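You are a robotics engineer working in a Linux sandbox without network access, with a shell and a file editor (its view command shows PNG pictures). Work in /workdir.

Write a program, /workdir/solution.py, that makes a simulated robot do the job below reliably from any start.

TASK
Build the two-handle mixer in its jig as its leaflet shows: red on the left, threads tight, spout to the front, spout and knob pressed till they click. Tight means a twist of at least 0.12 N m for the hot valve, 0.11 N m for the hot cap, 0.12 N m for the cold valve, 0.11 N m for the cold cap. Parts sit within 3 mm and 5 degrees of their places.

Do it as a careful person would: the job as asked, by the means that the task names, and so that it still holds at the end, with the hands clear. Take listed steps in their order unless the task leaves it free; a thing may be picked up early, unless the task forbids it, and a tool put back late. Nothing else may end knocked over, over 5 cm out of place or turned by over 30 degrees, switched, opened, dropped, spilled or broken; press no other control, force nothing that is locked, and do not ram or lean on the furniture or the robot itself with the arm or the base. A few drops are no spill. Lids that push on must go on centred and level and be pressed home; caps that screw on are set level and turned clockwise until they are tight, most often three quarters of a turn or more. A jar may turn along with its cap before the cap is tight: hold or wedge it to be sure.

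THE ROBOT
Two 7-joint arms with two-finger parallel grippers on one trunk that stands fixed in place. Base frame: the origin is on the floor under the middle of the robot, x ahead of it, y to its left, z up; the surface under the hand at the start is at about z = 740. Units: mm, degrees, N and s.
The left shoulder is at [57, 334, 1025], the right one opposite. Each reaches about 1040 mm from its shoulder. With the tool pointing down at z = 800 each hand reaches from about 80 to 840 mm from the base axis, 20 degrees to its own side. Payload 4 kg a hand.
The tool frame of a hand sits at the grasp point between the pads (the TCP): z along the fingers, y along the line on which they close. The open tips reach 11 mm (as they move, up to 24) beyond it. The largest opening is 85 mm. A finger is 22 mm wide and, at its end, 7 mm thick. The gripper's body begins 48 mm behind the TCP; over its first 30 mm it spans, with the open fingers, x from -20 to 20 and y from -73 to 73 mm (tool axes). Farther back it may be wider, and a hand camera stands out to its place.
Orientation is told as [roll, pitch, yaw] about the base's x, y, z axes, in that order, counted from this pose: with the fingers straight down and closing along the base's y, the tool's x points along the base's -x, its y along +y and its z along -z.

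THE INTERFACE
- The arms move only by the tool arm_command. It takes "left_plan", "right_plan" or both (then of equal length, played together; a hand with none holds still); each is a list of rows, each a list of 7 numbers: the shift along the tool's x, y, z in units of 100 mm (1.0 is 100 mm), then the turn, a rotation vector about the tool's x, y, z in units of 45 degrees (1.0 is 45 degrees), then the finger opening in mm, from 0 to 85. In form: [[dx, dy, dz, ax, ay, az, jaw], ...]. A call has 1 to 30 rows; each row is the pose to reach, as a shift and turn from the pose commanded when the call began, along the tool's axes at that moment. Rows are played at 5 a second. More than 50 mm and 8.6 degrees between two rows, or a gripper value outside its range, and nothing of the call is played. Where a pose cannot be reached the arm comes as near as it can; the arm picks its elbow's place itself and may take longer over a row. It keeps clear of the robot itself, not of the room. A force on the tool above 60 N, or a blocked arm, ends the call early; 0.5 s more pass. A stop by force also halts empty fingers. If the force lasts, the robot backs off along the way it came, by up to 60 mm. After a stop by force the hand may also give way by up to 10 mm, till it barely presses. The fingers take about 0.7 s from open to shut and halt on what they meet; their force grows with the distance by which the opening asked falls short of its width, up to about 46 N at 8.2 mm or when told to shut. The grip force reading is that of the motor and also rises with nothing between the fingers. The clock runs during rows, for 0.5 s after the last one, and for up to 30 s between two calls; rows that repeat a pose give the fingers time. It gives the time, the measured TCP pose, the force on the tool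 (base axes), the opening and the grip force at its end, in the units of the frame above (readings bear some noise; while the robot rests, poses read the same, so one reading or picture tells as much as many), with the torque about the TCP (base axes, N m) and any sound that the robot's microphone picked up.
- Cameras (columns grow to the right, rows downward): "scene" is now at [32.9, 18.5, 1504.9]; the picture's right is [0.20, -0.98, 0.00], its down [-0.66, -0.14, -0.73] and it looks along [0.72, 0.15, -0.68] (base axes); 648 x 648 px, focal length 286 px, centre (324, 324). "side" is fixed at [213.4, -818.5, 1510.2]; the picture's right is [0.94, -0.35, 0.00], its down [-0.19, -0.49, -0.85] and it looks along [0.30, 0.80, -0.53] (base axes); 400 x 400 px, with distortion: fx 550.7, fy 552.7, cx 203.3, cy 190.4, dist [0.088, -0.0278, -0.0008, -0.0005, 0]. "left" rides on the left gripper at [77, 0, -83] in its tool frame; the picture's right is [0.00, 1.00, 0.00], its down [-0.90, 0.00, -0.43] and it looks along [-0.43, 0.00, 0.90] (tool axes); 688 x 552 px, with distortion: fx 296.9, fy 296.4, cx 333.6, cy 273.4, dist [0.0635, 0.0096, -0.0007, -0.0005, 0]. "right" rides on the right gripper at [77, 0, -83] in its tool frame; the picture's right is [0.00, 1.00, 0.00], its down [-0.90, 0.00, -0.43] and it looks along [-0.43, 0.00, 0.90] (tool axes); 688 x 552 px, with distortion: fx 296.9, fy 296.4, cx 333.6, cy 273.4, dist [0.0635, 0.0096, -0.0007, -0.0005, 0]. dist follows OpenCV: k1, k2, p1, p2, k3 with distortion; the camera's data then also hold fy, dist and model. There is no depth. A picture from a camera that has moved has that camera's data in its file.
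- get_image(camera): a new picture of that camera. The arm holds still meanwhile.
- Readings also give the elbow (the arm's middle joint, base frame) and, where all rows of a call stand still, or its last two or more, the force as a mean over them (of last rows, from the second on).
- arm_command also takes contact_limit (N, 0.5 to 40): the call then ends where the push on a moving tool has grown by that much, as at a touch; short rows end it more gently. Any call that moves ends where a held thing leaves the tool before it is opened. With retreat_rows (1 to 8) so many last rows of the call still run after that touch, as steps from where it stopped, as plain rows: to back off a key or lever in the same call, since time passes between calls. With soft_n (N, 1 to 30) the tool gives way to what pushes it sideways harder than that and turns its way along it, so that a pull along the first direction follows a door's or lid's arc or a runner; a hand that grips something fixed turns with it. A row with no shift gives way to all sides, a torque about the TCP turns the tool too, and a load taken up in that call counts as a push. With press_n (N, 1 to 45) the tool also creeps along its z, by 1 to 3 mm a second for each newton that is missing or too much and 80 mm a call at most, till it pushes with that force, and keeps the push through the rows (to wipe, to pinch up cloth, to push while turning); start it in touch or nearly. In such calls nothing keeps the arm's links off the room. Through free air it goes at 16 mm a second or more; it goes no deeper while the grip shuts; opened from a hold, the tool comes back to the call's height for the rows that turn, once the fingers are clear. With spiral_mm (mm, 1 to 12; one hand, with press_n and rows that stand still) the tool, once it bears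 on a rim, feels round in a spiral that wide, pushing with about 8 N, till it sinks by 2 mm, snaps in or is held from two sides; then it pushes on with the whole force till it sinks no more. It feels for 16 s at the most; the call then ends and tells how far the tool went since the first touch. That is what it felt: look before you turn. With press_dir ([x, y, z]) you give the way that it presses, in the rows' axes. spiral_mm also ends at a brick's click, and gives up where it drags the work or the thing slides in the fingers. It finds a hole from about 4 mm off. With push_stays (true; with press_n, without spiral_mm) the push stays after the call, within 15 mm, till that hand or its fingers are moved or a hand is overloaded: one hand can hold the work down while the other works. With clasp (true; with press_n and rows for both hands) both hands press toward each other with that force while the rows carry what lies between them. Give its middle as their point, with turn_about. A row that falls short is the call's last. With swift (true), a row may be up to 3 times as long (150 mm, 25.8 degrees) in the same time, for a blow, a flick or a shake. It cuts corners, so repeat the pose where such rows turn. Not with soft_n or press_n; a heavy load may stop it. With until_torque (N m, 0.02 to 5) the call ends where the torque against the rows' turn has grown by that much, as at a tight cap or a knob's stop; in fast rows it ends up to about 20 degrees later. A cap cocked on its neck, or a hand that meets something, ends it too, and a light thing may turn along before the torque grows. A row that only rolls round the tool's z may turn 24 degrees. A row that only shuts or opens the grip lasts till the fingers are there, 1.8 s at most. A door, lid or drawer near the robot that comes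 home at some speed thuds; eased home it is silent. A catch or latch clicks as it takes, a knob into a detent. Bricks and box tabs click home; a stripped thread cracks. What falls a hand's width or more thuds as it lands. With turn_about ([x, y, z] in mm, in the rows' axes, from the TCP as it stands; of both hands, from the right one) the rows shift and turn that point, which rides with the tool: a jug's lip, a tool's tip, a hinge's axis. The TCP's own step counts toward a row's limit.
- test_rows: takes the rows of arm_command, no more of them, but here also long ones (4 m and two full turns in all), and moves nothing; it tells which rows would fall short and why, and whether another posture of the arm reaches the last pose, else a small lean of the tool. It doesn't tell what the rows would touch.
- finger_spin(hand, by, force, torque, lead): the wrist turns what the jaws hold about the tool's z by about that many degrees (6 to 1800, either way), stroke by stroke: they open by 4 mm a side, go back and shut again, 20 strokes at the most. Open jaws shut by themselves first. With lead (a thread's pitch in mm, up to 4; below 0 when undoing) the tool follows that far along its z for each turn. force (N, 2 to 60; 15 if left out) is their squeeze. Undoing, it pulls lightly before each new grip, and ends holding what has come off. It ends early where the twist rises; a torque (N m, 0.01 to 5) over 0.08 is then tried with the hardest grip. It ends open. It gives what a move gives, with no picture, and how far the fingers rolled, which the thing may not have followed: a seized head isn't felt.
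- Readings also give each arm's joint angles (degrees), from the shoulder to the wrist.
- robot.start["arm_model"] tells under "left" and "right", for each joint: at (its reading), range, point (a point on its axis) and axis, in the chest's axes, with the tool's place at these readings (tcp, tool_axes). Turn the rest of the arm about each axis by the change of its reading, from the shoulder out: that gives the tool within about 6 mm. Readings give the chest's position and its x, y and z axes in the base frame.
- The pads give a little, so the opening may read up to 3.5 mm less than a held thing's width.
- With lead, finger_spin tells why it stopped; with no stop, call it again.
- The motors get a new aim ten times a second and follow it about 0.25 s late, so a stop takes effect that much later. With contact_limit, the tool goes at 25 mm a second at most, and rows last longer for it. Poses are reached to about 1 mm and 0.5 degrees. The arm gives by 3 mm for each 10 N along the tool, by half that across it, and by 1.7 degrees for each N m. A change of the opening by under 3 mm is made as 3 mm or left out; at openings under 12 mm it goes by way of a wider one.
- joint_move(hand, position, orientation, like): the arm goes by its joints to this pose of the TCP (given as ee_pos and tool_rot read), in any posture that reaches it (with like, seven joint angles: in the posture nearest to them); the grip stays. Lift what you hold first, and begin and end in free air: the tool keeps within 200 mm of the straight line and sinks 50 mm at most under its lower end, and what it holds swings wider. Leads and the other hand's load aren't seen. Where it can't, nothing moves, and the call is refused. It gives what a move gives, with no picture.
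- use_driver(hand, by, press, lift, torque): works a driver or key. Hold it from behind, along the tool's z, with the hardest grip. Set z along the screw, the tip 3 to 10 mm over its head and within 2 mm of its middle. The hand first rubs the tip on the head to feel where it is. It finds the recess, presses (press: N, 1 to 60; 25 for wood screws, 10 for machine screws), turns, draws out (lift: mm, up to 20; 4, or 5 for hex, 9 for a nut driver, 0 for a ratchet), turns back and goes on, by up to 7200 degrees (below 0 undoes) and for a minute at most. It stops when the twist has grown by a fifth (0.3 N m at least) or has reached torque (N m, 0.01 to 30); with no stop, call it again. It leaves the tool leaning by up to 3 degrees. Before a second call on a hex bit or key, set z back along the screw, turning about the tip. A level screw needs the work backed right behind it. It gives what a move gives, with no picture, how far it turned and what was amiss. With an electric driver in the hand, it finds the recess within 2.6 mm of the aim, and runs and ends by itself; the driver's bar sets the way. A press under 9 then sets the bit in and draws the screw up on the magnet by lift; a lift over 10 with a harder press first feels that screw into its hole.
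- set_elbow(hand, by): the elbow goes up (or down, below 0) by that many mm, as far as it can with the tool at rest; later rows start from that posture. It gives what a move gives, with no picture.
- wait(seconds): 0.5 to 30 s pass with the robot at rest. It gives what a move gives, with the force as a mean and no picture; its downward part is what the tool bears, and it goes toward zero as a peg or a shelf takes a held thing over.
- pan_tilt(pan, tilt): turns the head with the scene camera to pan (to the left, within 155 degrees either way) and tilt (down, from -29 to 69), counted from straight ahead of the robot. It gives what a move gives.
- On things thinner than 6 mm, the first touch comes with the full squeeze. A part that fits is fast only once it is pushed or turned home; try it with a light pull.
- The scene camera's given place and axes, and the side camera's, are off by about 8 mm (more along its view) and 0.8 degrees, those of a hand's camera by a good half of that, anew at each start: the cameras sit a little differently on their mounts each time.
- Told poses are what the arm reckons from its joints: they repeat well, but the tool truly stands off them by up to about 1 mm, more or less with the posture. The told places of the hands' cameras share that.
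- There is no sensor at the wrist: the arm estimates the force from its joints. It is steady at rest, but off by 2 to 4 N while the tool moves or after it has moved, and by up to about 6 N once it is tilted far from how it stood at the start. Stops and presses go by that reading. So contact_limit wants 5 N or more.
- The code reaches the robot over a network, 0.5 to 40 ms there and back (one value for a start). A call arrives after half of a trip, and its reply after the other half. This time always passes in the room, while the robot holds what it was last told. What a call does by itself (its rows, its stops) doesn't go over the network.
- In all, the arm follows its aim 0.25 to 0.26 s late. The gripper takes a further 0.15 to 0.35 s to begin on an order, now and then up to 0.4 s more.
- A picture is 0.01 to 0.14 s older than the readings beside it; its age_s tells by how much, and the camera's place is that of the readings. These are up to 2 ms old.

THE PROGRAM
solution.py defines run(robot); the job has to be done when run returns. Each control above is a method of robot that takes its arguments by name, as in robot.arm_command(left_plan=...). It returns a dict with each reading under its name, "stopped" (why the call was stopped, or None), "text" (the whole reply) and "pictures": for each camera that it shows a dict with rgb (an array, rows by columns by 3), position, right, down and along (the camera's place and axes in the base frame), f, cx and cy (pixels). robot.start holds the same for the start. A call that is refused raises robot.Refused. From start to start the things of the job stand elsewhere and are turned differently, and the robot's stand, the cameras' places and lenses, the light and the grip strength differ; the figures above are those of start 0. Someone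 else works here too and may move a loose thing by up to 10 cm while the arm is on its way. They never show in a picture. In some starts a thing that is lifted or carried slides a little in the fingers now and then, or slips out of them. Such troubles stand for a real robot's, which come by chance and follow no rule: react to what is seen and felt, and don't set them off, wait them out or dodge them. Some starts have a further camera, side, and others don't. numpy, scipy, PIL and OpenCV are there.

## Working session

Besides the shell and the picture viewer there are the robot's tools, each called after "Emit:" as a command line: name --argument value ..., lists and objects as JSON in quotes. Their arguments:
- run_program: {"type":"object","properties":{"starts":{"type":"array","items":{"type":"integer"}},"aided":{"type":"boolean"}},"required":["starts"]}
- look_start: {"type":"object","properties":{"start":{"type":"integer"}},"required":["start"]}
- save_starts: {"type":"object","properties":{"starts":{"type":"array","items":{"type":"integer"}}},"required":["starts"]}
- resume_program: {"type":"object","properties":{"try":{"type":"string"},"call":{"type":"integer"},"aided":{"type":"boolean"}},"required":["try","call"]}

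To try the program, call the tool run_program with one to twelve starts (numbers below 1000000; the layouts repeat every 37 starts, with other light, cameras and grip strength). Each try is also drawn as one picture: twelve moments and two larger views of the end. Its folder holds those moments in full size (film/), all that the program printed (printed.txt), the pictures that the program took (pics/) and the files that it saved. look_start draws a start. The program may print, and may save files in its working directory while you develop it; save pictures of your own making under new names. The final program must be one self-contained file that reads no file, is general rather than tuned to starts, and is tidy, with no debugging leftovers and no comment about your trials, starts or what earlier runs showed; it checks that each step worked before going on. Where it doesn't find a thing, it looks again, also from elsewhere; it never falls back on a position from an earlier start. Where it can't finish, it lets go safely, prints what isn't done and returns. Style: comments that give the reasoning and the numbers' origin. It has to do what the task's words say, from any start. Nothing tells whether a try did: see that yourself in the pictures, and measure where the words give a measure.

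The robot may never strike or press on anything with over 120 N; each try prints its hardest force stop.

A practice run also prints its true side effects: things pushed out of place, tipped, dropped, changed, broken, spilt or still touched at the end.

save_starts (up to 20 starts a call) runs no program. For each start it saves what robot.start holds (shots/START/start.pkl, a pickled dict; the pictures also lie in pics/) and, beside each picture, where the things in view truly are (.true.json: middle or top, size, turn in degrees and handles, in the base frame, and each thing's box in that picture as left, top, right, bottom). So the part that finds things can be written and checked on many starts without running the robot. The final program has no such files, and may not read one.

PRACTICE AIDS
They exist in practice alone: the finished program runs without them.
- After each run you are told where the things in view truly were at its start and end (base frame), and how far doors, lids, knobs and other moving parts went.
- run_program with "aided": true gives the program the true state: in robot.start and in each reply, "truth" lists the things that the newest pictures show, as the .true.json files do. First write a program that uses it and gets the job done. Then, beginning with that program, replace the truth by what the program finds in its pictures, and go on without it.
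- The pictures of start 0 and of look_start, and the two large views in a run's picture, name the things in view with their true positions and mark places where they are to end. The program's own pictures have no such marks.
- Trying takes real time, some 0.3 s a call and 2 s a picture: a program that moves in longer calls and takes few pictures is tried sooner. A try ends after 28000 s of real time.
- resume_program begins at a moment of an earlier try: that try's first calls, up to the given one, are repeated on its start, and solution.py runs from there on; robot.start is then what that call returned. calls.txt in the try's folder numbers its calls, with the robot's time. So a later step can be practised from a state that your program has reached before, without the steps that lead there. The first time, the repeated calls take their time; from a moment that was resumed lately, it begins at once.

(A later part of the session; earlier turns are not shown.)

```bash
cd /workdir && cat src/f_plan.py src/e_search.py
```

```text
# ------------------------------------------------------------------------------------------
# Choosing how to take a part. The pads always close across its axis; the hand may come in along
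# that axis or at a slant to it. A slant brings far places within reach, and it stands a lying
# part up: the hand leans one way to take it and the other way to set it down.
# ------------------------------------------------------------------------------------------
class Grip(NamedTuple):
    narrow: float        # the part's width between the pads, from
    wide: float          # to
    low: float           # the stretch of its axis that the pads may cover, from
    high: float          # to
    slant: float = 180   # the most that the hand may slant from that axis
    play: float = 10     # how much wider the fingers open
    cost: float = 0


VALVE_GRIP = Grip(22, 25.4, 14, 30, play=8)  # across the flats, or the corners if it lies
CAP_GRIP = Grip(24, 24, 2, 12)
GRIPS = {
    "hot valve": [VALVE_GRIP],
    "cold valve": [VALVE_GRIP],
    "shroud": [Grip(38.5, 41.5, 17, 31)],
    "handle": [Grip(30, 41, 4, 12, slant=15, play=7)],  # between the arms, which centre it
    "hot cap": [CAP_GRIP],
    "cold cap": [CAP_GRIP],
    "rod": [Grip(10, 10, 80, 86, slant=50), Grip(5, 5, 55, 69, play=14, cost=0.5)],
    "knob": [Grip(15, 15, 3, 15)],
    "ring": [Grip(42, 42, 4, 14, play=8)],
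    "spout": [Grip(18, 18, 60, 80, play=14), Grip(18, 18, 85, 105, play=14)],
}
SLANTS = [0, 5, -5, 15, -15, *range(10, 181, 10), *range(-170, 0, 10)]
APPROACH, LIFT = 40.0, 35.0  # LIFT frees a part from the deepest holder


@cache
def grasps(grip, slant):
    """Tool poses in a part's frame that close along its y axis, with their costs, best first.
    A grasp is good if the grip's stretch lies 4 mm or more inside the pads' edges."""
    line, tip = np.linspace(grip.low * Z, grip.high * Z, 9), tip_reach(grip.narrow)
    found = []
    for depth, aside in itertools.product(np.arange(1, 14, 1.5), (0, -3, 3, -6, 6, -8, 8)):
        tool = (shifted(*line[4]) @ turned(Y, slant) @ FINGERS_DOWN
                @ shifted(aside, 0, depth - tip))
        x, _, z = apply(inv(tool), line).T
        hold = np.clip(np.minimum(PAD_HALF_WIDTH - abs(x), tip - z) / 4, 0, 1).mean()
        if hold > 0.35 and abs(slant) <= grip.slant and not (aside and abs(slant) < 20):
            found.append((grip.cost + 3 * (1 - hold) + abs(aside) / 30, tool))
    return sorted(found, key=lambda pair: pair[0])


@cache
def gripping_hand(grip):
    """The open hand and the shut pads, whose tips reach farthest."""
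    return np.vstack([hand_boxes(grip.wide + grip.play), hand_boxes(grip.narrow)[:1]])


def gripping_frames(part):
    """The part's frame, turned about its axis to each way in which the pads can close on it."""
    if part.kind == "handle":
        return spun(part.pose, range(45, 360, 90))
    if "valve" in part.kind and tilt(part.pose) < 45:
        return spun(part.pose, range(30, 360, 60))
    level = heading(part.pose[2, :3])  # at this turn the y axis is level
    return spun(part.pose, level + np.arange(0, 360, 10))


@cache
def pinches(kind):
    """Places where the pads could close on a part, usual or not: pairs of opposite points of its
    surface, as their middle, their direction and their distance."""
    shape, found = SHAPES[kind], []
    total = np.cumsum(shape.areas)
    for k in np.searchsorted(total, np.linspace(0, total[-1], 122)[1:-1]):
        point, normal = shape.points[k], shape.normals[k]
        deep = (point - shape.points) @ normal
        aside = np.linalg.norm(shape.points - point + deep[:, None] * normal, axis=1)
        width = deep[(aside < 2.5) & (shape.normals @ normal < -0.9) & (deep < 45)].max(initial=0)
        if width > 4:
            found.append((point - width / 2 * normal, normal, round(width)))
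    return found


def way_out(scene, part):
    """The shift that frees a part with the least rubbing: straight up, unless it has fallen under
    something."""
    if tilt(part.pose) < 30:
        return LIFT * Z
    nearest, cloud = cKDTree(scene.obstacles(part)), part.cloud
    ways = [Z] + [apply(turned(Z, side) @ turned(Y, slope), Z)
                  for slope in (40, 75) for side in range(0, 360, 30)]

    def rubbing(way):
        points = np.vstack([cloud + k * way for k in range(5, 61, 5)])
        return (nearest.query(points, distance_upper_bound=3)[0] < 3).sum() - 10 * way[2]

    return LIFT * min(ways, key=rubbing)


def strain(arm, tool, rise):
    """How awkward the pose is, with the moves straight up and straight back from it."""
    lean = angle(tool[:3, 2], -Z)
    if lean > 92:
        return np.inf
    effort = max(map(arm.effort, (tool, raised(tool, rise), backed_off(tool, APPROACH))))
    return effort + (lean / 50) ** 2 + abs(tool[1, 3] - arm.shoulder[1]) / 1000


def crowding(scene, points, tool, grip, rise):
    """A cost that grows as the hand, open or shut, comes near the floor or the points, at this
    pose or on the way straight up from it."""
    boxes = gripping_hand(grip)
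    floor, room = floor_clearance(scene, tool, boxes), AMPLE
    for height in np.arange(0, rise, 25):
        if floor > 0.8 and room > 1:
            room = min(room, hand_clearance(raised(tool, height), boxes, points))
    return 1 / floor + 4 / room + scene.staleness(tool) if floor > 0.8 and room > 1 else np.inf


def spares(part, tool, grip):
    """Whether the hand comes in and shuts without touching the part anywhere but in the grip."""
    cloud, wide_open = part.cloud, hand_boxes(grip.wide + grip.play)
    checks = [(0, hand_boxes(grip.wide + 2), 0.3), (0, wide_open, 1), (20, wide_open, 1),
              (0, wide_open[4:], 8), (APPROACH, wide_open[4:], 8)]
    return all(hand_clearance(backed_off(tool, back), boxes, cloud) > least
               for back, boxes, least in checks)


class Berths:
    """Places where a part may be set down: frames with their z axis along the part's, each with
    a cost. rise is how far above them the way down begins. With front, it matters where the
    part's x axis ends up."""

    def __init__(self, frames, costs, rise, front=None):
        self.frames, self.rise, self.front = frames, rise, front
        self.costs = np.broadcast_to(costs, len(frames))

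    def misfit(self, pose):
        return 0 if self.front is None else (angle(pose[:3, 0], self.front) / 40) ** 2

    def ranked(self, arm, grasp):
        """The reachable frames with their costs, cheapest first. The camera should look down on
        the work, since it guides the last millimetres."""
        found = []
        for frame, cost in zip(self.frames, self.costs):
            tool = frame @ grasp
            cost += strain(arm, tool, self.rise)
            if cost < np.inf:
                glance = angle(apply(tool, CAMERA_IN_TOOL) - tool[:3, 3], Z)
                found.append((cost + max(glance - 55, 0) / 30, frame))
        return sorted(found, key=lambda pair: pair[0])


def usable(ranked, extra_cost, slack):
    """The ranked frames with their extra cost added, but for those that can't be near the best."""
    found, best = [], np.inf
    for cost, frame in ranked:
        if cost < best + slack:
            cost += extra_cost(frame)
            best = min(best, cost)
            found += [(cost, frame)] * bool(cost < np.inf)
    return found


class Plan(NamedTuple):
    cost: float
    arm: Arm
    grip: Grip
    grasp: np.ndarray  # the tool in either of the next two frames
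    take: np.ndarray
    put: np.ndarray


def plan_move(arms, scene, part, berths):
    """The easiest way for one of the arms to bring the part to one of the berths, or None."""
    points = scene.obstacles(part)
    here = points[np.linalg.norm(points - part.centre, axis=1) < 300]
    there = points[cKDTree([frame[:3, 3] for frame in berths.frames]).query(points)[0] < 300]
    frames, options = gripping_frames(part), []
    for arm, grip, slant in itertools.product(arms, GRIPS[part.kind], SLANTS):
        for _, grasp in grasps(grip, slant)[:1]:
            takes = sorted(((strain(arm, frame @ grasp, LIFT)
                             + angle(frame[:3, :3] @ grasp[:3, 0], arm.pose[:3, 0]) / 400, frame)
                            for frame in frames), key=lambda pair: pair[0])
            puts = takes[0][0] < np.inf and berths.ranked(arm, grasp)
            if puts:
                options.append((takes[0][0] + puts[0][0], arm, grip, slant, takes, puts))
    # Clearances take long to reckon, so the search ends with the first few good plans.
    plans, slack = [], 3 * (berths.front is not None)
    for bound, arm, grip, slant, takes, puts in sorted(options, key=lambda option: option[0]):
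        found = []
        for grasp_cost, grasp in grasps(grip, slant):
            if len(found) == 3 or any(bound + grasp_cost + 0.5 > plan.cost for plan in plans):
                break

            def taking(frame):
                cost = crowding(scene, here, frame @ grasp, grip, LIFT)
                return cost if cost < np.inf and spares(part, frame @ grasp, grip) else np.inf

            good_takes = usable(takes, taking, slack)
            good_puts = good_takes and usable(
                puts, lambda frame: crowding(scene, there, frame @ grasp, grip, berths.rise), slack)
            pairs = [Plan(grasp_cost + take_cost + put_cost
                          + berths.misfit(put @ inv(take) @ part.pose), arm, grip, grasp, take, put)
                     for (take_cost, take), (put_cost, put) in itertools.product(good_takes, good_puts)]
            found += sorted(pairs, key=lambda plan: plan.cost)[:1]
        plans += sorted(found, key=lambda plan: plan.cost)[:1]
        if len(plans) == 5:
            break
    return min(plans, key=lambda plan: plan.cost, default=None)


def plan_fetch(arms, scene, part, spots):
    """The easiest way to bring a part out of an awkward place to one of the spots, just as it
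    lies and by any pinch, or None."""
    points, cloud = scene.obstacles(part), part.cloud
    here = points[np.linalg.norm(points - part.centre, axis=1) < 350]
    options, middle = [], cloud.mean(0)
    for point, across, width in pinches(part.kind):
        point, across = apply(part.pose, point), part.pose[:3, :3] @ across
        slope = np.degrees(np.arcsin(np.clip(across[2], -1, 1)))
        slope *= abs(slope) > 15  # friction makes up for that much
        grip, lever = Grip(width, width + 1, -2, 2), np.linalg.norm(point - middle)
        for flip, slant in itertools.product((1, -1), range(-75, 76, 15)):
            frame = shifted(*point) @ turned(Z, heading(flip * across) - 90) @ turned(X, flip * slope)
            tool = frame @ grasps(grip, slant)[0][1]
            options += [(strain(arm, tool, LIFT) + abs(slope) / 40 + lever / 30, arm, grip, slant, frame)
                        for arm in arms]
    carries = [shifted(*spot) @ turned(Z, turn) @ shifted(*-part.centre[:2], -cloud[:, 2].min())
               for spot in spots for turn in range(0, 360, 30)]
    plans = []
    for cost, arm, grip, slant, frame in sorted(options, key=lambda option: option[0]):
        if cost == np.inf or len(plans) == 12:
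            break
        for grasp_cost, grasp in grasps(grip, slant)[::3]:
            tool = frame @ grasp
            take_cost = cost + grasp_cost + crowding(scene, here, tool, grip, LIFT)
            if take_cost < np.inf and spares(part, tool, grip):
                ranked = sorted(((strain(arm, carry @ tool, LIFT), carry) for carry in carries),
                                key=lambda pair: pair[0])
                puts = usable(ranked, lambda carry: crowding(scene, points, carry @ tool, grip, LIFT), 0)
                plans += [Plan(take_cost + put_cost, arm, grip, grasp, frame, carry @ frame)
                          for put_cost, carry in puts[-1:]]
                break
    return min(plans, key=lambda plan: plan.cost, default=None)


# ------------------------------------------------------------------------------------------
# Finding the parts.
# ------------------------------------------------------------------------------------------
CELL = 20.0
# The turn about its axis after which a part looks the same; the round ones aren't listed.
PERIOD = {"hot valve": 60, "cold valve": 60, "handle": 90, "spout": 360}
# How each part can lie on a level top, as turns from upright. Ring and handles are the
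# same both ways up.
UPRIGHT, ON_SIDE, UPSIDE_DOWN = np.eye(4), turned(Y, 90), turned(Y, 180)
LIES = {
    "hot valve": [UPRIGHT, ON_SIDE],
    "cold valve": [UPRIGHT, ON_SIDE],
    "shroud": [UPRIGHT, turned(Y, 95), UPSIDE_DOWN],
    "handle": [UPRIGHT],
    "hot cap": [UPRIGHT, ON_SIDE, UPSIDE_DOWN],
    "cold cap": [UPRIGHT, ON_SIDE, UPSIDE_DOWN],
    "rod": [turned(Y, 88)],
    "knob": [UPRIGHT, ON_SIDE, UPSIDE_DOWN],
    "ring": [UPRIGHT, ON_SIDE],
    "stem": [turned(Y, 93), turned(Y, 103)],
}
# Where a part stands if it is in its holder; the spout's weight tips it by the holder's play.
STANDS = {"hot valve": (0, HOT_HOLDER), "cold valve": (0, COLD_HOLDER), "rod": (0, ROD_STAND),
          "spout": (3, SPOUT_STAND)}
# A ring that falls on a cap slides down to the handle's arms.
PERCHES = {"ring": [shifted(0, y, 111.5) for y in (PORT_Y, -PORT_Y)]}
LIKELY = 0.25  # a part scores 0.35 to 0.8 at its true pose, and under 0.25 on clutter


def spins(kind, period):
    """Turns about z so close together that no point of the part moves by more than 6 mm."""
    count = int(period / min(20, np.degrees(6 / SHAPES[kind].radius))) + 1
    return np.array([turned(Z, period * k / count) for k in range(count)])


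@cache
def attitudes(kind, tip=(0, 0, 0)):
    """The part in all its lies and headings and then tipped by a rotation vector, with its
    centre over the origin and its lowest point at z = 0."""
    shape = SHAPES[kind]
    poses = np.array([turned(tip) @ spin @ lie @ shifted(*-shape.centre) for lie in LIES[kind]
                      for spin in spins(kind, PERIOD.get(kind, 0) if abs(lie[2, 2]) > 0.9 else 360)])
    poses[:, 2, 3] = -(poses[:, 2, :3] @ shape.cloud.T).min(1)
    return poses


def on_body(x, y):
    return (abs(x) < 25) & (abs(y) < 85)


def lying_at(kind, x, y, reach):
    """A trial of the ways in which the part may rest at this place of the work frame: on the
    board, the body or the table, or leaning on the board's edge or a peg. A fallen spout's bend
    may lean on anything, but its stem lies about level, so that is what is sought."""
    kind = "stem" if kind == "spout" else kind
    inside = np.r_[(x, y) - BOARD_LOW, BOARD_HIGH - (x, y)]
    outward = np.array([-X, -Y, X, Y])[inside.argmin()]
    options = [(PLATE_TOP * on_body(x, y), (0, 0, 0))] * bool(inside.min() > -CELL)
    options += [(-BOARD_THICKNESS, (0, 0, 0))] * bool(inside.min() < CELL)
    if abs(inside.min()) < SHAPES[kind].radius + CELL / 2 and kind != "stem":
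        options += [(-BOARD_THICKNESS, tuple(tip * np.cross(Z, outward))) for tip in (12, 24, 36)]
    if kind == "handle" and np.hypot(x - PEG_X, abs(y) - PEG_Y) < 2 * CELL:
        options += [(0, tuple(apply(turned(Z, side), 28 * X))) for side in range(0, 360, 45)]
    poses = np.concatenate([shifted(x, y, z) @ attitudes(kind, tip) for z, tip in options])
    return kind, poses, reach


def views_of(points, views, known, count):
    """The views that show most of the points, from near by and from different sides."""
    middle, costs = points.mean(0), {}
    for view in views:
        if view.shows(points).mean() > 0.5:
            lost = view.hidden(points, known).mean()
            if lost < 0.5:
                costs[view] = np.linalg.norm(view.camera[:3, 3] - middle) + 600 * lost
    rays, chosen = {view: view.camera[:3, 3] - middle for view in costs}, []
    while costs and len(chosen) < count:
        chosen.append(min(costs, key=lambda view: costs[view] + sum(
            150 * np.exp(-(angle(rays[view], rays[other]) / 20) ** 2) for other in chosen)))
        del costs[chosen[-1]]
    return chosen


def busy_cells(scene, views, known):
    """A grid over the table, in the work frame, and where something unknown may lie: where most
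    views show it, and on the body, whose own edges would hide it."""
    grid = np.moveaxis(np.mgrid[-400:201:CELL, -600:601:CELL, 5:6], 0, -1)[:, :, 0]
    points = apply(scene.work, grid.reshape(-1, 3))
    strange = np.full((len(views), len(points)), np.inf)
    for row, view in zip(strange, views):
        seen = (~view.hidden(points, known)
                & (np.linalg.norm(points - view.camera[:3, 3], axis=1) < 480))
        row[seen] = view.strangeness(known + scene.placed(scene.board), points[seen])
    count = np.isfinite(strange).sum(0)
    most = np.sort(strange, 0)[count // 3, np.arange(len(points))]  # a third may be in shadow
    busy = ((count > 1) & (most > 0.4)).reshape(grid.shape[:2])
    return grid, busy | on_body(grid[..., 0], grid[..., 1])


def plausibility(thing, scene):
    """Parts neither float nor sink into the table, and more often stand upright than not."""
    cloud = thing.cloud
    floor = scene.floor(cloud, margin=-2)
    gap = (cloud[:, 2] - floor).min()
    if gap > 3:
        gap = min(gap, cKDTree(scene.obstacles(thing)).query(cloud)[0].min() - 1.5)
    return np.exp(-(gap / 6) ** 2) * (1.1 if tilt(thing.pose) < 50 else 1.0)


def distinctness(thing, scene, views):
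    """The edges of board, table and leaflet match any straight outline, and they match it just
    as well farther along. Returns the share of the agreement that belongs to this one place."""
    others, steps = scene.things(), 1.4 * thing.shape.radius * scene.work[:3, :2].T
    beside = max(np.mean([agreement(thing.at(shifted(*way * step) @ thing.pose), views, others)
                          for way in (1, -1)]) for step in steps)
    return 1 - beside / max(agreement(thing, views, others), beside, 0.01)


def candidates(kind, trials, views, scene):
    """The part fitted to the few places where it matches best, with its score there. A trial is
    the name of a shape, its poses round one place of the work frame, and how far to slide them."""
    known, rough = scene.things(), []

    def rating(thing, near):
        return (likeness(thing, near, known) * plausibility(thing, scene)
                * distinctness(thing, scene, near))

    for name, poses, reach in trials:
        shape, poses = SHAPES[name], scene.work @ poses
        near = views_of(np.vstack([apply(pose, shape.sample[k::8]) for k, pose in enumerate(
            poses[np.linspace(0, len(poses) - 1, 8).astype(int)])]), views, known, 3)
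        if len(near) > 1:
            scores, poses = slide(shape, poses, near, reach)
            rough += [(scores[k], Thing(name, poses[k]), near) for k in np.argsort(-scores)[:3]]
    tried, found = [], []
    for score, thing, near in sorted(rough, key=lambda entry: -entry[0]):
        close = [other for other in tried if np.linalg.norm(other.centre - thing.centre) < 15]
        if score > 0.1 and len(tried) < 24 and len(close) < 3:
            tried.append(thing)
            near = views_of(thing.sample, views, known, 4) or near
            thing = refine(thing, near, known, (3, 3, 2, 8, 8, 8))
            if thing.kind == "stem":
                thing = best_fit(Thing(kind, None), spun(thing.pose, range(0, 360, 5)), near, known,
                                 spread=(3, 3, 2, 8, 8, 8))
            found.append((rating(thing, near), thing, near))
    # A part that fits only so-so may be propped up on something.
    found.sort(key=lambda entry: -entry[0])
    for score, thing, near in found[:2]:
        for _ in range(2 * (0.1 < score < 0.45)):
            tipped = [raised(turned_about(thing.centre, apply(turned(Z, side), X), 14) @ thing.pose, 2)
                      for side in range(0, 360, 45)]
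            fit = best_fit(thing, tipped, near, known, spread=(3, 3, 3, 8, 8, 8))
            score, thing = max((score, thing), (rating(fit, near), fit), key=lambda pair: pair[0])
        found.append((score, thing, near))
    return [(score, thing) for score, thing, _ in found]


def overlap(a, b):
    """The share of the smaller thing that lies in or right at the other."""
    small, large = sorted((a, b), key=lambda thing: len(thing.shape.cloud))
    return (cKDTree(large.cloud).query(small.cloud, distance_upper_bound=3)[0] < 3).mean()


def search(kinds, scene, views):
    """Add to the scene what the views show of these parts."""
    missing = list(kinds)

    def doubt(thing):
        """The body's chrome suggests parts that aren't there, and they seldom stay on it."""
        return 1.5 * on_body(*apply(inv(scene.work), thing.centre)[:2]) + sum(
            other.kind == thing.kind and np.linalg.norm(other.centre - thing.centre) < 25
            for other in scene.mirages)

    def adopt(trials, enough):
        found = [(score * 0.7 ** doubt(thing), thing) for kind in trials
                 for score, thing in candidates(kind, trials[kind], views, scene)]
        for score, thing in sorted(found, key=lambda pair: -pair[0]):
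            parts = scene.loose + scene.placed(*scene.mounted.values())
            if (score > enough and thing.kind in missing
                    and all(overlap(thing, other) < 0.2 for other in parts)):
                scene.loose.append(thing)
                missing.remove(thing.kind)

    def places(kind):
        near = ndimage.maximum_filter(busy, 1 + 2 * int(SHAPES[kind].radius / 2 / CELL))
        return ([lying_at(kind, x, y, CELL / 2) for x, y, _ in grid[near]]
                + [(kind, pose[None], 6) for pose in PERCHES.get(kind, [])])

    adopt({kind: [(kind, shifted(*place) @ turned(Z, start) @ spins(kind, 30) @ turned(Y, droop), 2)
                   for start in range(0, PERIOD.get(kind, 30), 30)]
           for kind, (droop, place) in STANDS.items() if kind in missing}, 0.75 * LIKELY)
    grid, busy = busy_cells(scene, views, scene.things())
    adopt({kind: places(kind) for kind in missing}, LIKELY)


def settled(part):
    """A part that seems to lean by a few degrees, the error of its fit, stands flat: leaning on
    the board's edge or on a peg, it would lean by 12 or more."""
    axis = part.pose[:3, 2] * np.sign(part.pose[2, 2])
    if part.kind in ("rod", "spout") or angle(axis, Z) > 7:
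        return part
    return part.at(turned_about(part.centre, rotation_vector(swing(axis, Z))) @ part.pose)


def relocate(part, scene, views):
    """The part as close views show it, if it is still about where it was; else None."""
    x, y, _ = apply(inv(scene.work), part.centre)
    scene.loose.remove(part)
    trials = [(part.kind, inv(scene.work) @ part.pose[None], 4), lying_at(part.kind, x, y, 6)]
    score, found = max(candidates(part.kind, trials, views, scene), key=lambda pair: pair[0],
                       default=(0, None))
    if score > 0.8 * LIKELY:
        scene.loose.append(settled(found))
        return scene.loose[-1]
    scene.mirages.append(part)
    return None


def best_fit(thing, poses, views, others, most=4, **how):
    """The thing refined from whichever of the most promising poses ends best."""
    poses = sorted(poses, key=lambda pose: -agreement(thing.at(pose), views, others))[:most]
    fits = [refine(thing.at(pose), views, others, **how) for pose in poses]
    return max(fits, key=lambda fit: agreement(fit, views, others))
```

```bash
cd /workdir && cat src/d_scene.py src/c_arm.py
```

```text
# ------------------------------------------------------------------------------------------
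# What stands where, and how near the hand may come to it.
# ------------------------------------------------------------------------------------------
AMPLE = 15.0  # a clearance beyond this is no better
HIGHEST_WAY = 1030.0  # keeps the wrist under the shelf, which hangs at z = 1390


def find_board(view):
    """The work frame from the head's picture, to about 15 mm, or None. The board is the one
    large thing on the table that is bluer than the grey room (blue to red: 1.45 times)."""
    cell = 5.0
    ratio = (view.rgb[..., 2] + 3.0) / (view.rgb[..., 0] + 3.0)
    blue = np.pad((ratio > 1.25 * np.median(ratio))[1:-1, 1:-1], 1)  # nothing beyond the border
    grid = np.stack(np.meshgrid(np.arange(200, 1150, cell), np.arange(-800, 800, cell), [0.0],
                                indexing="ij"), -1)[:, :, 0]
    size = ((BOARD_HIGH - BOARD_LOW) / cell).astype(int)
    best, work = 0.7, None  # the parts on it hide up to a fifth of it
    for yaw in range(-30, 31):
        plane = shifted(z=TABLE_TOP + BOARD_THICKNESS) @ turned(Z, yaw)
        votes = view.sample(blue, view.project(apply(plane, grid))).astype(float)
        share = ndimage.gaussian_filter(ndimage.uniform_filter(votes, size, mode="constant"), 2)
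        if share.max() > best:
            middle = grid[np.unravel_index(share.argmax(), share.shape)]
            best, work = share.max(), plane @ shifted(*middle[:2] - (BOARD_LOW + BOARD_HIGH) / 2)
    return work


class Scene:
    def __init__(self, work):
        self.work = work
        self.loose = []  # in the base frame
        # Till the tall spout is found, it is taken to point every way from its stand.
        self.keep_out = [Thing("spout", work @ shifted(*SPOUT_STAND) @ turned(Z, turn))
                         for turn in range(0, 360, 45)]
        # In the work frame, so that they go along if the board slides:
        self.board = Thing("board", np.eye(4), BOARD)
        self.fixtures = {name: Thing(name, np.eye(4), shape) for name, shape in FIXTURES.items()}
        self.mounted = {}
        # What has failed in the present step: parts that a closer look didn't bear out, and poses
        # of the hand.
        self.mirages, self.tried = [], []

    def placed(self, *things):
        return [thing.at(self.work @ thing.pose) for thing in things]

    @property
    def fixed(self):
        return self.placed(*self.fixtures.values(), *self.mounted.values())

    def things(self, but=None):
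        return [thing for thing in self.fixed + self.loose if not but or thing.tag is not but.tag]

    def obstacles(self, but=None):
        if any(thing.kind == "spout" for thing in self.loose):
            self.keep_out = []
        clouds = [thing.cloud for thing in self.things(but) + self.keep_out]
        return np.vstack(clouds + [apply(self.work, LEAFLET)])

    def staleness(self, tool):
        """A cost on poses like those that have failed, so that a new attempt differs."""
        return sum(1.5 * np.exp(-(np.abs((tool - old) @ [*CAMERA_IN_TOOL, 1]).max() / 30) ** 2)
                   for old in self.tried)

    def floor(self, points, margin=0.0):
        """The height of the board or of the table under the points."""
        xy = apply(inv(self.work), points)[..., :2]
        on_board = ((xy > BOARD_LOW - margin) & (xy < BOARD_HIGH + margin)).all(-1)
        return self.work[2, 3] - BOARD_THICKNESS * ~on_board


CORNERS = np.array(list(itertools.product((0, 1), repeat=3)))


def box_corners(boxes):
    return boxes[:, CORNERS, (0, 1, 2)].reshape(-1, 3)


def hand_clearance(tool, boxes, points):
    """The least distance from the hand to the points, up to AMPLE."""
    local = tool[:3, :3].T @ points.T - (tool[:3, 3] @ tool[:3, :3])[:, None]
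    local[1] = np.abs(local[1])
    least = AMPLE
    for low, high in boxes:
        near = local[:, (local[2] > low[2] - least) & (local[2] < high[2] + least)
                     & (local[0] > low[0] - least) & (local[0] < high[0] + least)]
        outside = np.maximum(low[:, None] - near, near - high[:, None]).clip(0)
        least = np.sqrt((outside * outside).sum(0).min(initial=least ** 2))
    return least


def floor_clearance(scene, tool, boxes):
    corners = apply(tool, box_corners(both_halves(boxes)))
    return (corners[:, 2] - scene.floor(corners, margin=8)).min()


def room_gauge(arm, scene, load):
    """A function that tells how much room the hand and its load have at a pose. The floor counts
    half, to pass over small parts that have been moved. load: in the tool's frame."""
    points = scene.obstacles()
    boxes, nearest = hand_boxes(max(arm.jaw, arm.gap)), cKDTree(points)

    def room(tool):
        least = min(hand_clearance(tool, boxes, points), floor_clearance(scene, tool, boxes) / 2)
        if load:
            cloud = apply(tool, load.cloud)
            least = min(least, (cloud[:, 2].min() - scene.work[2, 3]) / 2,
                        nearest.query(cloud, distance_upper_bound=AMPLE)[0].min())
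        return least

    return room


def travel(arm, scene, goal, load=None):
    """Up, across and down to the goal, as low as is clear of everything."""
    start, room = arm.aim, room_gauge(arm, scene, load)

    def clear(tool):
        """12 mm of room on the way; near its ends, about as much as they have themselves."""
        return room(tool) > min(12, *(
            there - 3 + np.abs(apply(tool, [CAMERA_IN_TOOL, Z]) - ends).max() / 10
            for ends, there in limits))

    def passable(*legs):
        return all(clear(arm.within_reach(pose)) for leg in legs for pose in arm.way(*leg, 12))

    def out_from(end):
        """The end itself, or a pose farther back if the hand is under something there."""
        outs = (backed_off(end, back) for back in (0, 40, 80))
        return next((out for out in outs if passable((out, raised(out, 100)), (end, out))), end)

    limits = [(apply(end, [CAMERA_IN_TOOL, Z]), room(end)) for end in (start, goal)]
    first, last = out_from(start), out_from(goal)
    for height in np.arange(min(first[2, 3], last[2, 3], HIGHEST_WAY - 1), HIGHEST_WAY, 15):
        up, over = (arm.within_reach(raised(end, max(height - end[2, 3], 0))) for end in (first, last))
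        if passable((up, over), (first, up), (over, last)):
            break
    else:
        raise Trouble(f"no clear way for the {arm.name} hand")
    stops = [start, first, up, over, last, goal]
    arm.sweep([pose for a, b in itertools.pairwise(stops) if np.abs(a - b).max() > 1e-6
               for pose in arm.way(a, b, 30 if load else ROW_SHIFT)])


def viewpoints(arms, scene, point, distance, count, subject=None):
    """Up to count poses of one arm that aim at the point from well different directions.
    The camera sees the tool's axis from 50 mm beyond the TCP on, between the open fingers."""
    points, boxes = scene.obstacles(), hand_boxes(OPEN)
    screens = scene.things(subject) if subject else []
    options = []
    for arm in arms:
        back = unit((arm.shoulder - point) * [1, 1, 0])
        for lean, around in [(0, 0), (15, 0)] + list(itertools.product((25, 40), (-50, 0, 50))):
            tip = lean * np.cross(Z, apply(turned(Z, around), back))
            for roll in range(-135, 136, 45):
                for farther in (0, 40, 80, 120)[:4 if subject else 1]:
                    tool = backed_off(tool_pose(point, heading(-back) + roll, tip), distance + farther)
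                    cost = arm.effort(tool) + lean / 40 + np.linalg.norm(point - arm.shoulder) / 100
                    if (cost < np.inf and hand_clearance(tool, boxes, points) >= AMPLE
                            and floor_clearance(scene, tool, boxes) > AMPLE):
                        eye = apply(tool, CAMERA_IN_TOOL)
                        cost += farther / 50 + scene.staleness(tool)
                        if subject:
                            cost += 8 * screened(subject.sample, eye, screens).mean()
                        options.append((cost, arm, tool, unit(eye - point)))
                        break
    chosen = []
    while options and len(chosen) < count:
        chosen.append(min(options, key=lambda option: option[0] + sum(
            3 * np.exp(-(angle(option[3], other[3]) / 30) ** 2) for other in chosen)))
        options = [option for option in options
                   if option[1] is chosen[0][1] and option is not chosen[-1]]
    return [(arm, tool) for _, arm, tool, _ in chosen]


def calibrate(arm, scene, views):
    """Fit the camera's place on the hand, and the board's place on the table, to the fixtures
    in the views. Returns how well the ports fit in the end."""
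    work = scene.work
    board = apply(work, np.mgrid[-80:160:10, -300:300:10, :1].reshape(3, -1).T)
    arm.board_colour = np.median(np.vstack(
        [view.sample(view.rgb, view.project(board[view.shows(board)])) for view in views]), 0)
    spread = np.array([3, 3, 6, 0.5, 0.5, 0.5, 20, 20, 2])

    def frame(x):
        return work @ shifted(*x[6:8]) @ turned(Z, x[8])

    def mount(x):
        return shifted(*x[:3]) @ turned(x[3:6])

    def to_camera(x, view):
        return inv(view.told @ mount(x)) @ frame(x)

    def update(x):
        arm.mount, scene.work = mount(x), frame(x)
        return scene.work

    def misses(x):
        return np.r_[x / spread, np.ravel([view.pixels(apply(to_camera(x, view), point)) - seen
                                           for view, point, seen in sightings]) / 2]

    # The small round fixtures, each sought by itself, bring the fit near; all edges finish it.
    x = np.zeros(len(spread))
    for reach in (40, 14):
        sightings = []
        for view, mark in itertools.product(views, scene.fixed[:6]):
            if view.shows(mark.centre, 20):
                (score,), (pose,) = slide(mark.shape, mark.pose[None], [view], reach)
                if score > 0.2:
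                    sightings.append((view, mark.shape.centre, view.project(mark.at(pose).centre)))
        x = least_squares(misses, x, loss="soft_l1", x_scale=spread).x
        update(x)
    solve(scene.fixtures.values(), views, to_camera, x, spread, (4, 3, 3, 2, 1.5, 1.5), update,
          scene.fixed + scene.keep_out)
    arm.mount_doubt = 2.0
    return min(agreement(port, views, scene.fixed) for port in scene.fixed[:2])


def track(scene, views, load=()):
    """Refit the work frame: the board is loose, and the arm's reckoning errs with its posture."""
    work = scene.work
    centred = [thing for thing in scene.mounted.values() if thing.kind.endswith(("valve", "cap"))]

    def frame(x):
        return work @ shifted(*x[:2]) @ turned(Z, x[2])

    x = solve([*scene.fixtures.values(), *centred], views,
              lambda x, view: inv(view.camera) @ frame(x), np.zeros(3), (1, 1, 0.05),
              (5, 3, 2, 1.5), frame, scene.things() + list(load))
    scene.work = frame(x)


# ------------------------------------------------------------------------------------------
# The arms.
# ------------------------------------------------------------------------------------------
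FINGERS_DOWN = np.diag([-1.0, 1.0, -1.0, 1.0])
ROW_SHIFT, ROW_TURN, ROWS = 40.0, 8.0, 30  # a little inside the stated limits
OPEN = 85.0
FOLDED = 330.0  # from shoulder to wrist; any nearer, elbow and wrist come to their ends
LOWEST_ELBOW = 1030.0  # three rows may lower it by 150 mm, and it meets the table at 810
TOUCH = 8.0  # N: twice the error of the force reading on a moving tool


class Trouble(Exception):
    """A step went otherwise than planned; it may be tried again."""


def tool_pose(position, camera_side, lean=(0.0, 0.0, 0.0)):
    """The fingers down and the camera towards a heading, then leant by a rotation vector."""
    return shifted(*position) @ turned(lean) @ turned(Z, camera_side + 180) @ FINGERS_DOWN


def side_and_lean(tool):
    lean = swing(-Z, tool[:3, 2])
    return heading(lean[:3, :3].T @ tool[:3, 0]), rotation_vector(lean)


def backed_off(tool, distance):
    return tool @ shifted(z=-distance)


def raised(pose, height):
    return shifted(z=height) @ pose


class Arm:
    def __init__(self, robot, readings, name):
        self.robot, self.readings, self.name = robot, readings, name
        self.side = 1 if name == "left" else -1
        model = readings["arm_model"][name]
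        shoulder, elbow, wrist = np.array(model["point"])[[1, 3, 5]]
        self.shoulder = shoulder + readings["chest position"]
        self.upper_arm, self.forearm, self.hand = np.linalg.norm(
            [elbow - shoulder, wrist - elbow, model["tcp"] - wrist], axis=1)
        self.stretch = self.upper_arm + self.forearm - 14  # a straight elbow stalls the arm
        self.mount, self.mount_doubt = np.eye(4), 6.0  # the camera's error, till it is known
        self.aim, self.jaw = self.pose, OPEN  # what the arm was told last; rows count from there
        self.at_work = False  # from a grip till the next move away
        self.rest_posture = None

    def call(self, control, **arguments):
        try:
            reply = getattr(self.robot, control)(**arguments)
        except self.robot.Refused as refusal:
            raise Trouble(f"a call was refused: {refusal}") from None
        self.readings.update(reply)
        if any(line.startswith("heard") and ("snap" in line or "click" in line)
               for line in reply["text"].splitlines()):
            self.readings["clicked"] = True
        return reply

    def reading(self, name):
        return np.array(self.readings[f"{self.name}_{name}"], float)

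    @property
    def gap(self):
        return float(self.reading("finger_gap"))

    @property
    def pose(self):
        roll, pitch, yaw = self.reading("tool_rot")
        return (shifted(*self.reading("ee_pos")) @ turned(Z, yaw) @ turned(Y, pitch)
                @ turned(X, roll) @ FINGERS_DOWN)

    def look(self):
        return View(self.call("get_image", camera=self.name)["pictures"][self.name], self)

    # What the arm can reach.
    def span(self, tool):
        """From the shoulder to the wrist."""
        return tool[:3, 3] - self.hand * tool[:3, 2] - self.shoulder

    def roll(self, tool):
        """About the last joint's angle: 0 with the camera on the side away from the shoulder."""
        return wrap(side_and_lean(tool)[0] - heading(self.span(tool)))

    def effort(self, tool):
        """0 for an easy pose, about 1 close to a limit, infinite beyond."""
        span, fingers = self.span(tool), tool[:3, 2]
        length, lean = np.linalg.norm(span), angle(fingers, -Z)
        if not FOLDED < length < self.stretch or lean > 92 or span[0] < 120:
            return np.inf
        out = span / length
        along = (self.upper_arm ** 2 - self.forearm ** 2 + length ** 2) / (2 * length)

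        def elbow(side):
            return along * out + np.sqrt(self.upper_arm ** 2 - along ** 2) * unit(side - side @ out * out)

        # The arm tends to swing its elbow to the side opposite to where the fingers point, and
        # can't raise it from there unless the wrist is bent well backward.
        swung = elbow(-fingers)
        backward = angle(span - swung, out) - angle(fingers, out)
        sag = -swung[2] if backward < 25 else -np.inf
        near = 1 + np.array([(length - self.stretch) / 40, (sag - 15) / 100,
                             (angle(span - elbow(Z), fingers) - 110) / 20,  # joint 6 ends at 117
                             (abs(self.roll(tool)) - 155 + lean / 3) / 60])  # joint 7 at 175
        return np.inf if near.max() > 1 else float((np.maximum(near, 0) ** 2).sum())

    def within_reach(self, tool):
        """The pose, moved level to or from the shoulder as far as the arm's length asks."""
        span = self.span(tool)
        level = span * [1, 1, 0]
        length = np.clip(np.linalg.norm(span), FOLDED, self.stretch)
        return shifted(*unit(level) * np.sqrt(max(length ** 2 - span[2] ** 2, 0)) - level) @ tool

    def way(self, start, goal, step=ROW_SHIFT):
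        """Poses from start to goal, the wrist rolling the way round that its last joint can."""
        (side, lean), (goal_side, goal_lean) = side_and_lean(start), side_and_lean(goal)
        twist = wrap(goal_side - side)
        roll = self.roll(start)
        if abs(roll) > 150:  # which end of its range the joint is at, only the reading tells
            roll = -self.side * self.reading("joint angles")[6]
        roll += twist + wrap(heading(self.span(start)) - heading(self.span(goal)))
        if abs(roll - self.roll(goal)) > 180 and abs(twist) > 10:
            twist -= 360 * np.sign(roll - self.roll(goal))
        shift = goal[:3, 3] - start[:3, 3]
        count = int(max(np.linalg.norm(shift) / step,
                        (abs(twist) + np.linalg.norm(goal_lean - lean)) / ROW_TURN)) + 1
        return [tool_pose(start[:3, 3] + t * shift, side + t * twist, lean + t * (goal_lean - lean))
                for t in np.arange(1, count + 1) / count]

    # Moves.
    def play(self, poses, **options):
        """Go through the poses. Returns why the arm stopped early, or None."""
        if np.linalg.norm(rotation_vector(inv(self.aim) @ poses[0])) > ROW_TURN + 0.3:
            poses = [*self.way(self.aim, poses[0]), *poses[1:]]
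        for first in range(0, len(poses), ROWS):
            steps = [inv(self.aim) @ pose for pose in poses[first:first + ROWS]]
            rows = [[*(step[:3, 3] / 100).tolist(), *(rotation_vector(step) / 45).tolist(),
                     float(self.jaw)] for step in steps]
            reply = self.call("arm_command", **{f"{self.name}_plan": rows}, **options)
            stopped = reply["stopped"] or ("out of reach" if "out of reach" in reply["text"] else None)
            self.note_aim(self.aim @ steps[-1], stopped or "press_n" in options)
            if "left the tool" in (stopped or ""):
                raise Trouble("the part slipped out of the fingers")
            if stopped:
                return stopped
        return None

    def note_aim(self, told, changed):
        """The tool ends at random within about 1 mm of its aim, so the readings correct the
        reckoned aim only little by little, unless the call has changed it. They don't while
        the fingers are at work: a fixed part draws the tool off an aim that stays as it was."""
        off = inv(told) @ self.pose
        shift, turn = off[:3, 3], rotation_vector(off)
        astray = np.linalg.norm(shift) > 2.5 or np.linalg.norm(turn) > 1.5
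        share = 1 if changed else 0 if self.at_work else 1 if astray else 0.25
        self.aim = told @ shifted(*share * shift) @ turned(turn, share)

    def follow(self, poses):
        stopped = self.play(poses)
        if stopped:
            raise Trouble(f"the {self.name} arm stopped: {stopped}")

    def move(self, goal, step=ROW_SHIFT):
        self.at_work = False
        self.follow(self.way(self.aim, goal, step))

    def sweep(self, poses):
        """Go through poses in free air. A hand that leans far draws the elbow down to the table,
        so it goes a few rows at a time and the elbow is raised in between."""
        poses = [self.aim] + [self.within_reach(pose) for pose in poses]
        poses = [pose for leg in itertools.pairwise(poses) for pose in self.way(*leg, ROW_SHIFT + 5)]
        for leaning, run in itertools.groupby(poses, lambda pose: angle(pose[:3, 2], -Z) > 50):
            for rows in itertools.batched(run, 3 if leaning else ROWS):
                self.follow(rows)
                if self.reading("elbow")[2] < LOWEST_ELBOW:
                    self.call("set_elbow", hand=self.name, by=120)

    @property
    def parking(self):
        return tool_pose((340, 430 * self.side, 990), 0)

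    @property
    def contorted(self):
        """Whether the wrist is bent backward or the forearm is turned over."""
        forearm, wrist = self.reading("joint angles")[4:6]
        return wrist < 0 or abs(forearm) > 100

    def unwind(self):
        """Go to the parking place by the joints, into the posture that the arm first had there."""
        self.call("joint_move", hand=self.name, position=self.parking[:3, 3].tolist(),
                  orientation=[0, 0, 180], like=self.rest_posture.tolist())
        self.aim = self.pose

    def feel(self, goal):
        """Go slowly towards the goal till something is touched. Returns how far short it ends.
        The force reading may end the move in free air, so a touch has to repeat."""
        direction = unit(goal[:3, 3] - self.aim[:3, 3])
        for _ in range(6):
            before = self.pose[:3, 3]
            stopped = self.play(self.way(self.aim, goal, 10), contact_limit=TOUCH)
            if not stopped or direction @ (self.pose[:3, 3] - before) < 1.0:
                break
        return direction @ (goal[:3, 3] - self.pose[:3, 3])

    def grip(self, jaw):
        self.jaw, self.at_work = min(jaw, OPEN), True
        self.play([self.aim])

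    @property
    def push(self):
        return self.reading("ft_force")[2]

    @property
    def bending(self):
        """How far the tool gives way, upward and outward, for each newton that it pushes down
        with (as read off the told poses under load)."""
        return 0.55 * Z + 0.17 * unit(self.span(self.aim) * [1, 1, 0])

    @property
    def downward(self):
        return (self.aim[:3, :3].T @ -Z).tolist()

    def press(self, force, point):
        """Push straight down with this force for a moment. The rows keep the fingertips over the
        point while the arm bends, so that they don't drag the part sideways."""
        tips = apply(self.pose, tip_reach(self.gap) * Z)
        back = (point - tips - (force - self.push) * self.bending) * [1, 1, 0]
        rows = [shifted(*back * (1 - 0.7 ** k) / (1 - 0.7 ** 6)) @ self.aim for k in range(1, 7)]
        return self.play(rows, press_n=force, press_dir=self.downward)

    def spiral(self, width):
        self.play([self.aim] * 6, press_n=12, press_dir=self.downward, spiral_mm=width)

    def ease(self, at_rest):
        """Take the push off, lest the arm spring forward when the fingers open. at_rest: the
        push that was read in free air."""
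        for _ in range(3):
            if self.push - at_rest > 4:
                self.move(shifted(*(self.push - at_rest) * self.bending) @ self.aim, 5)
                self.aim = self.pose
```

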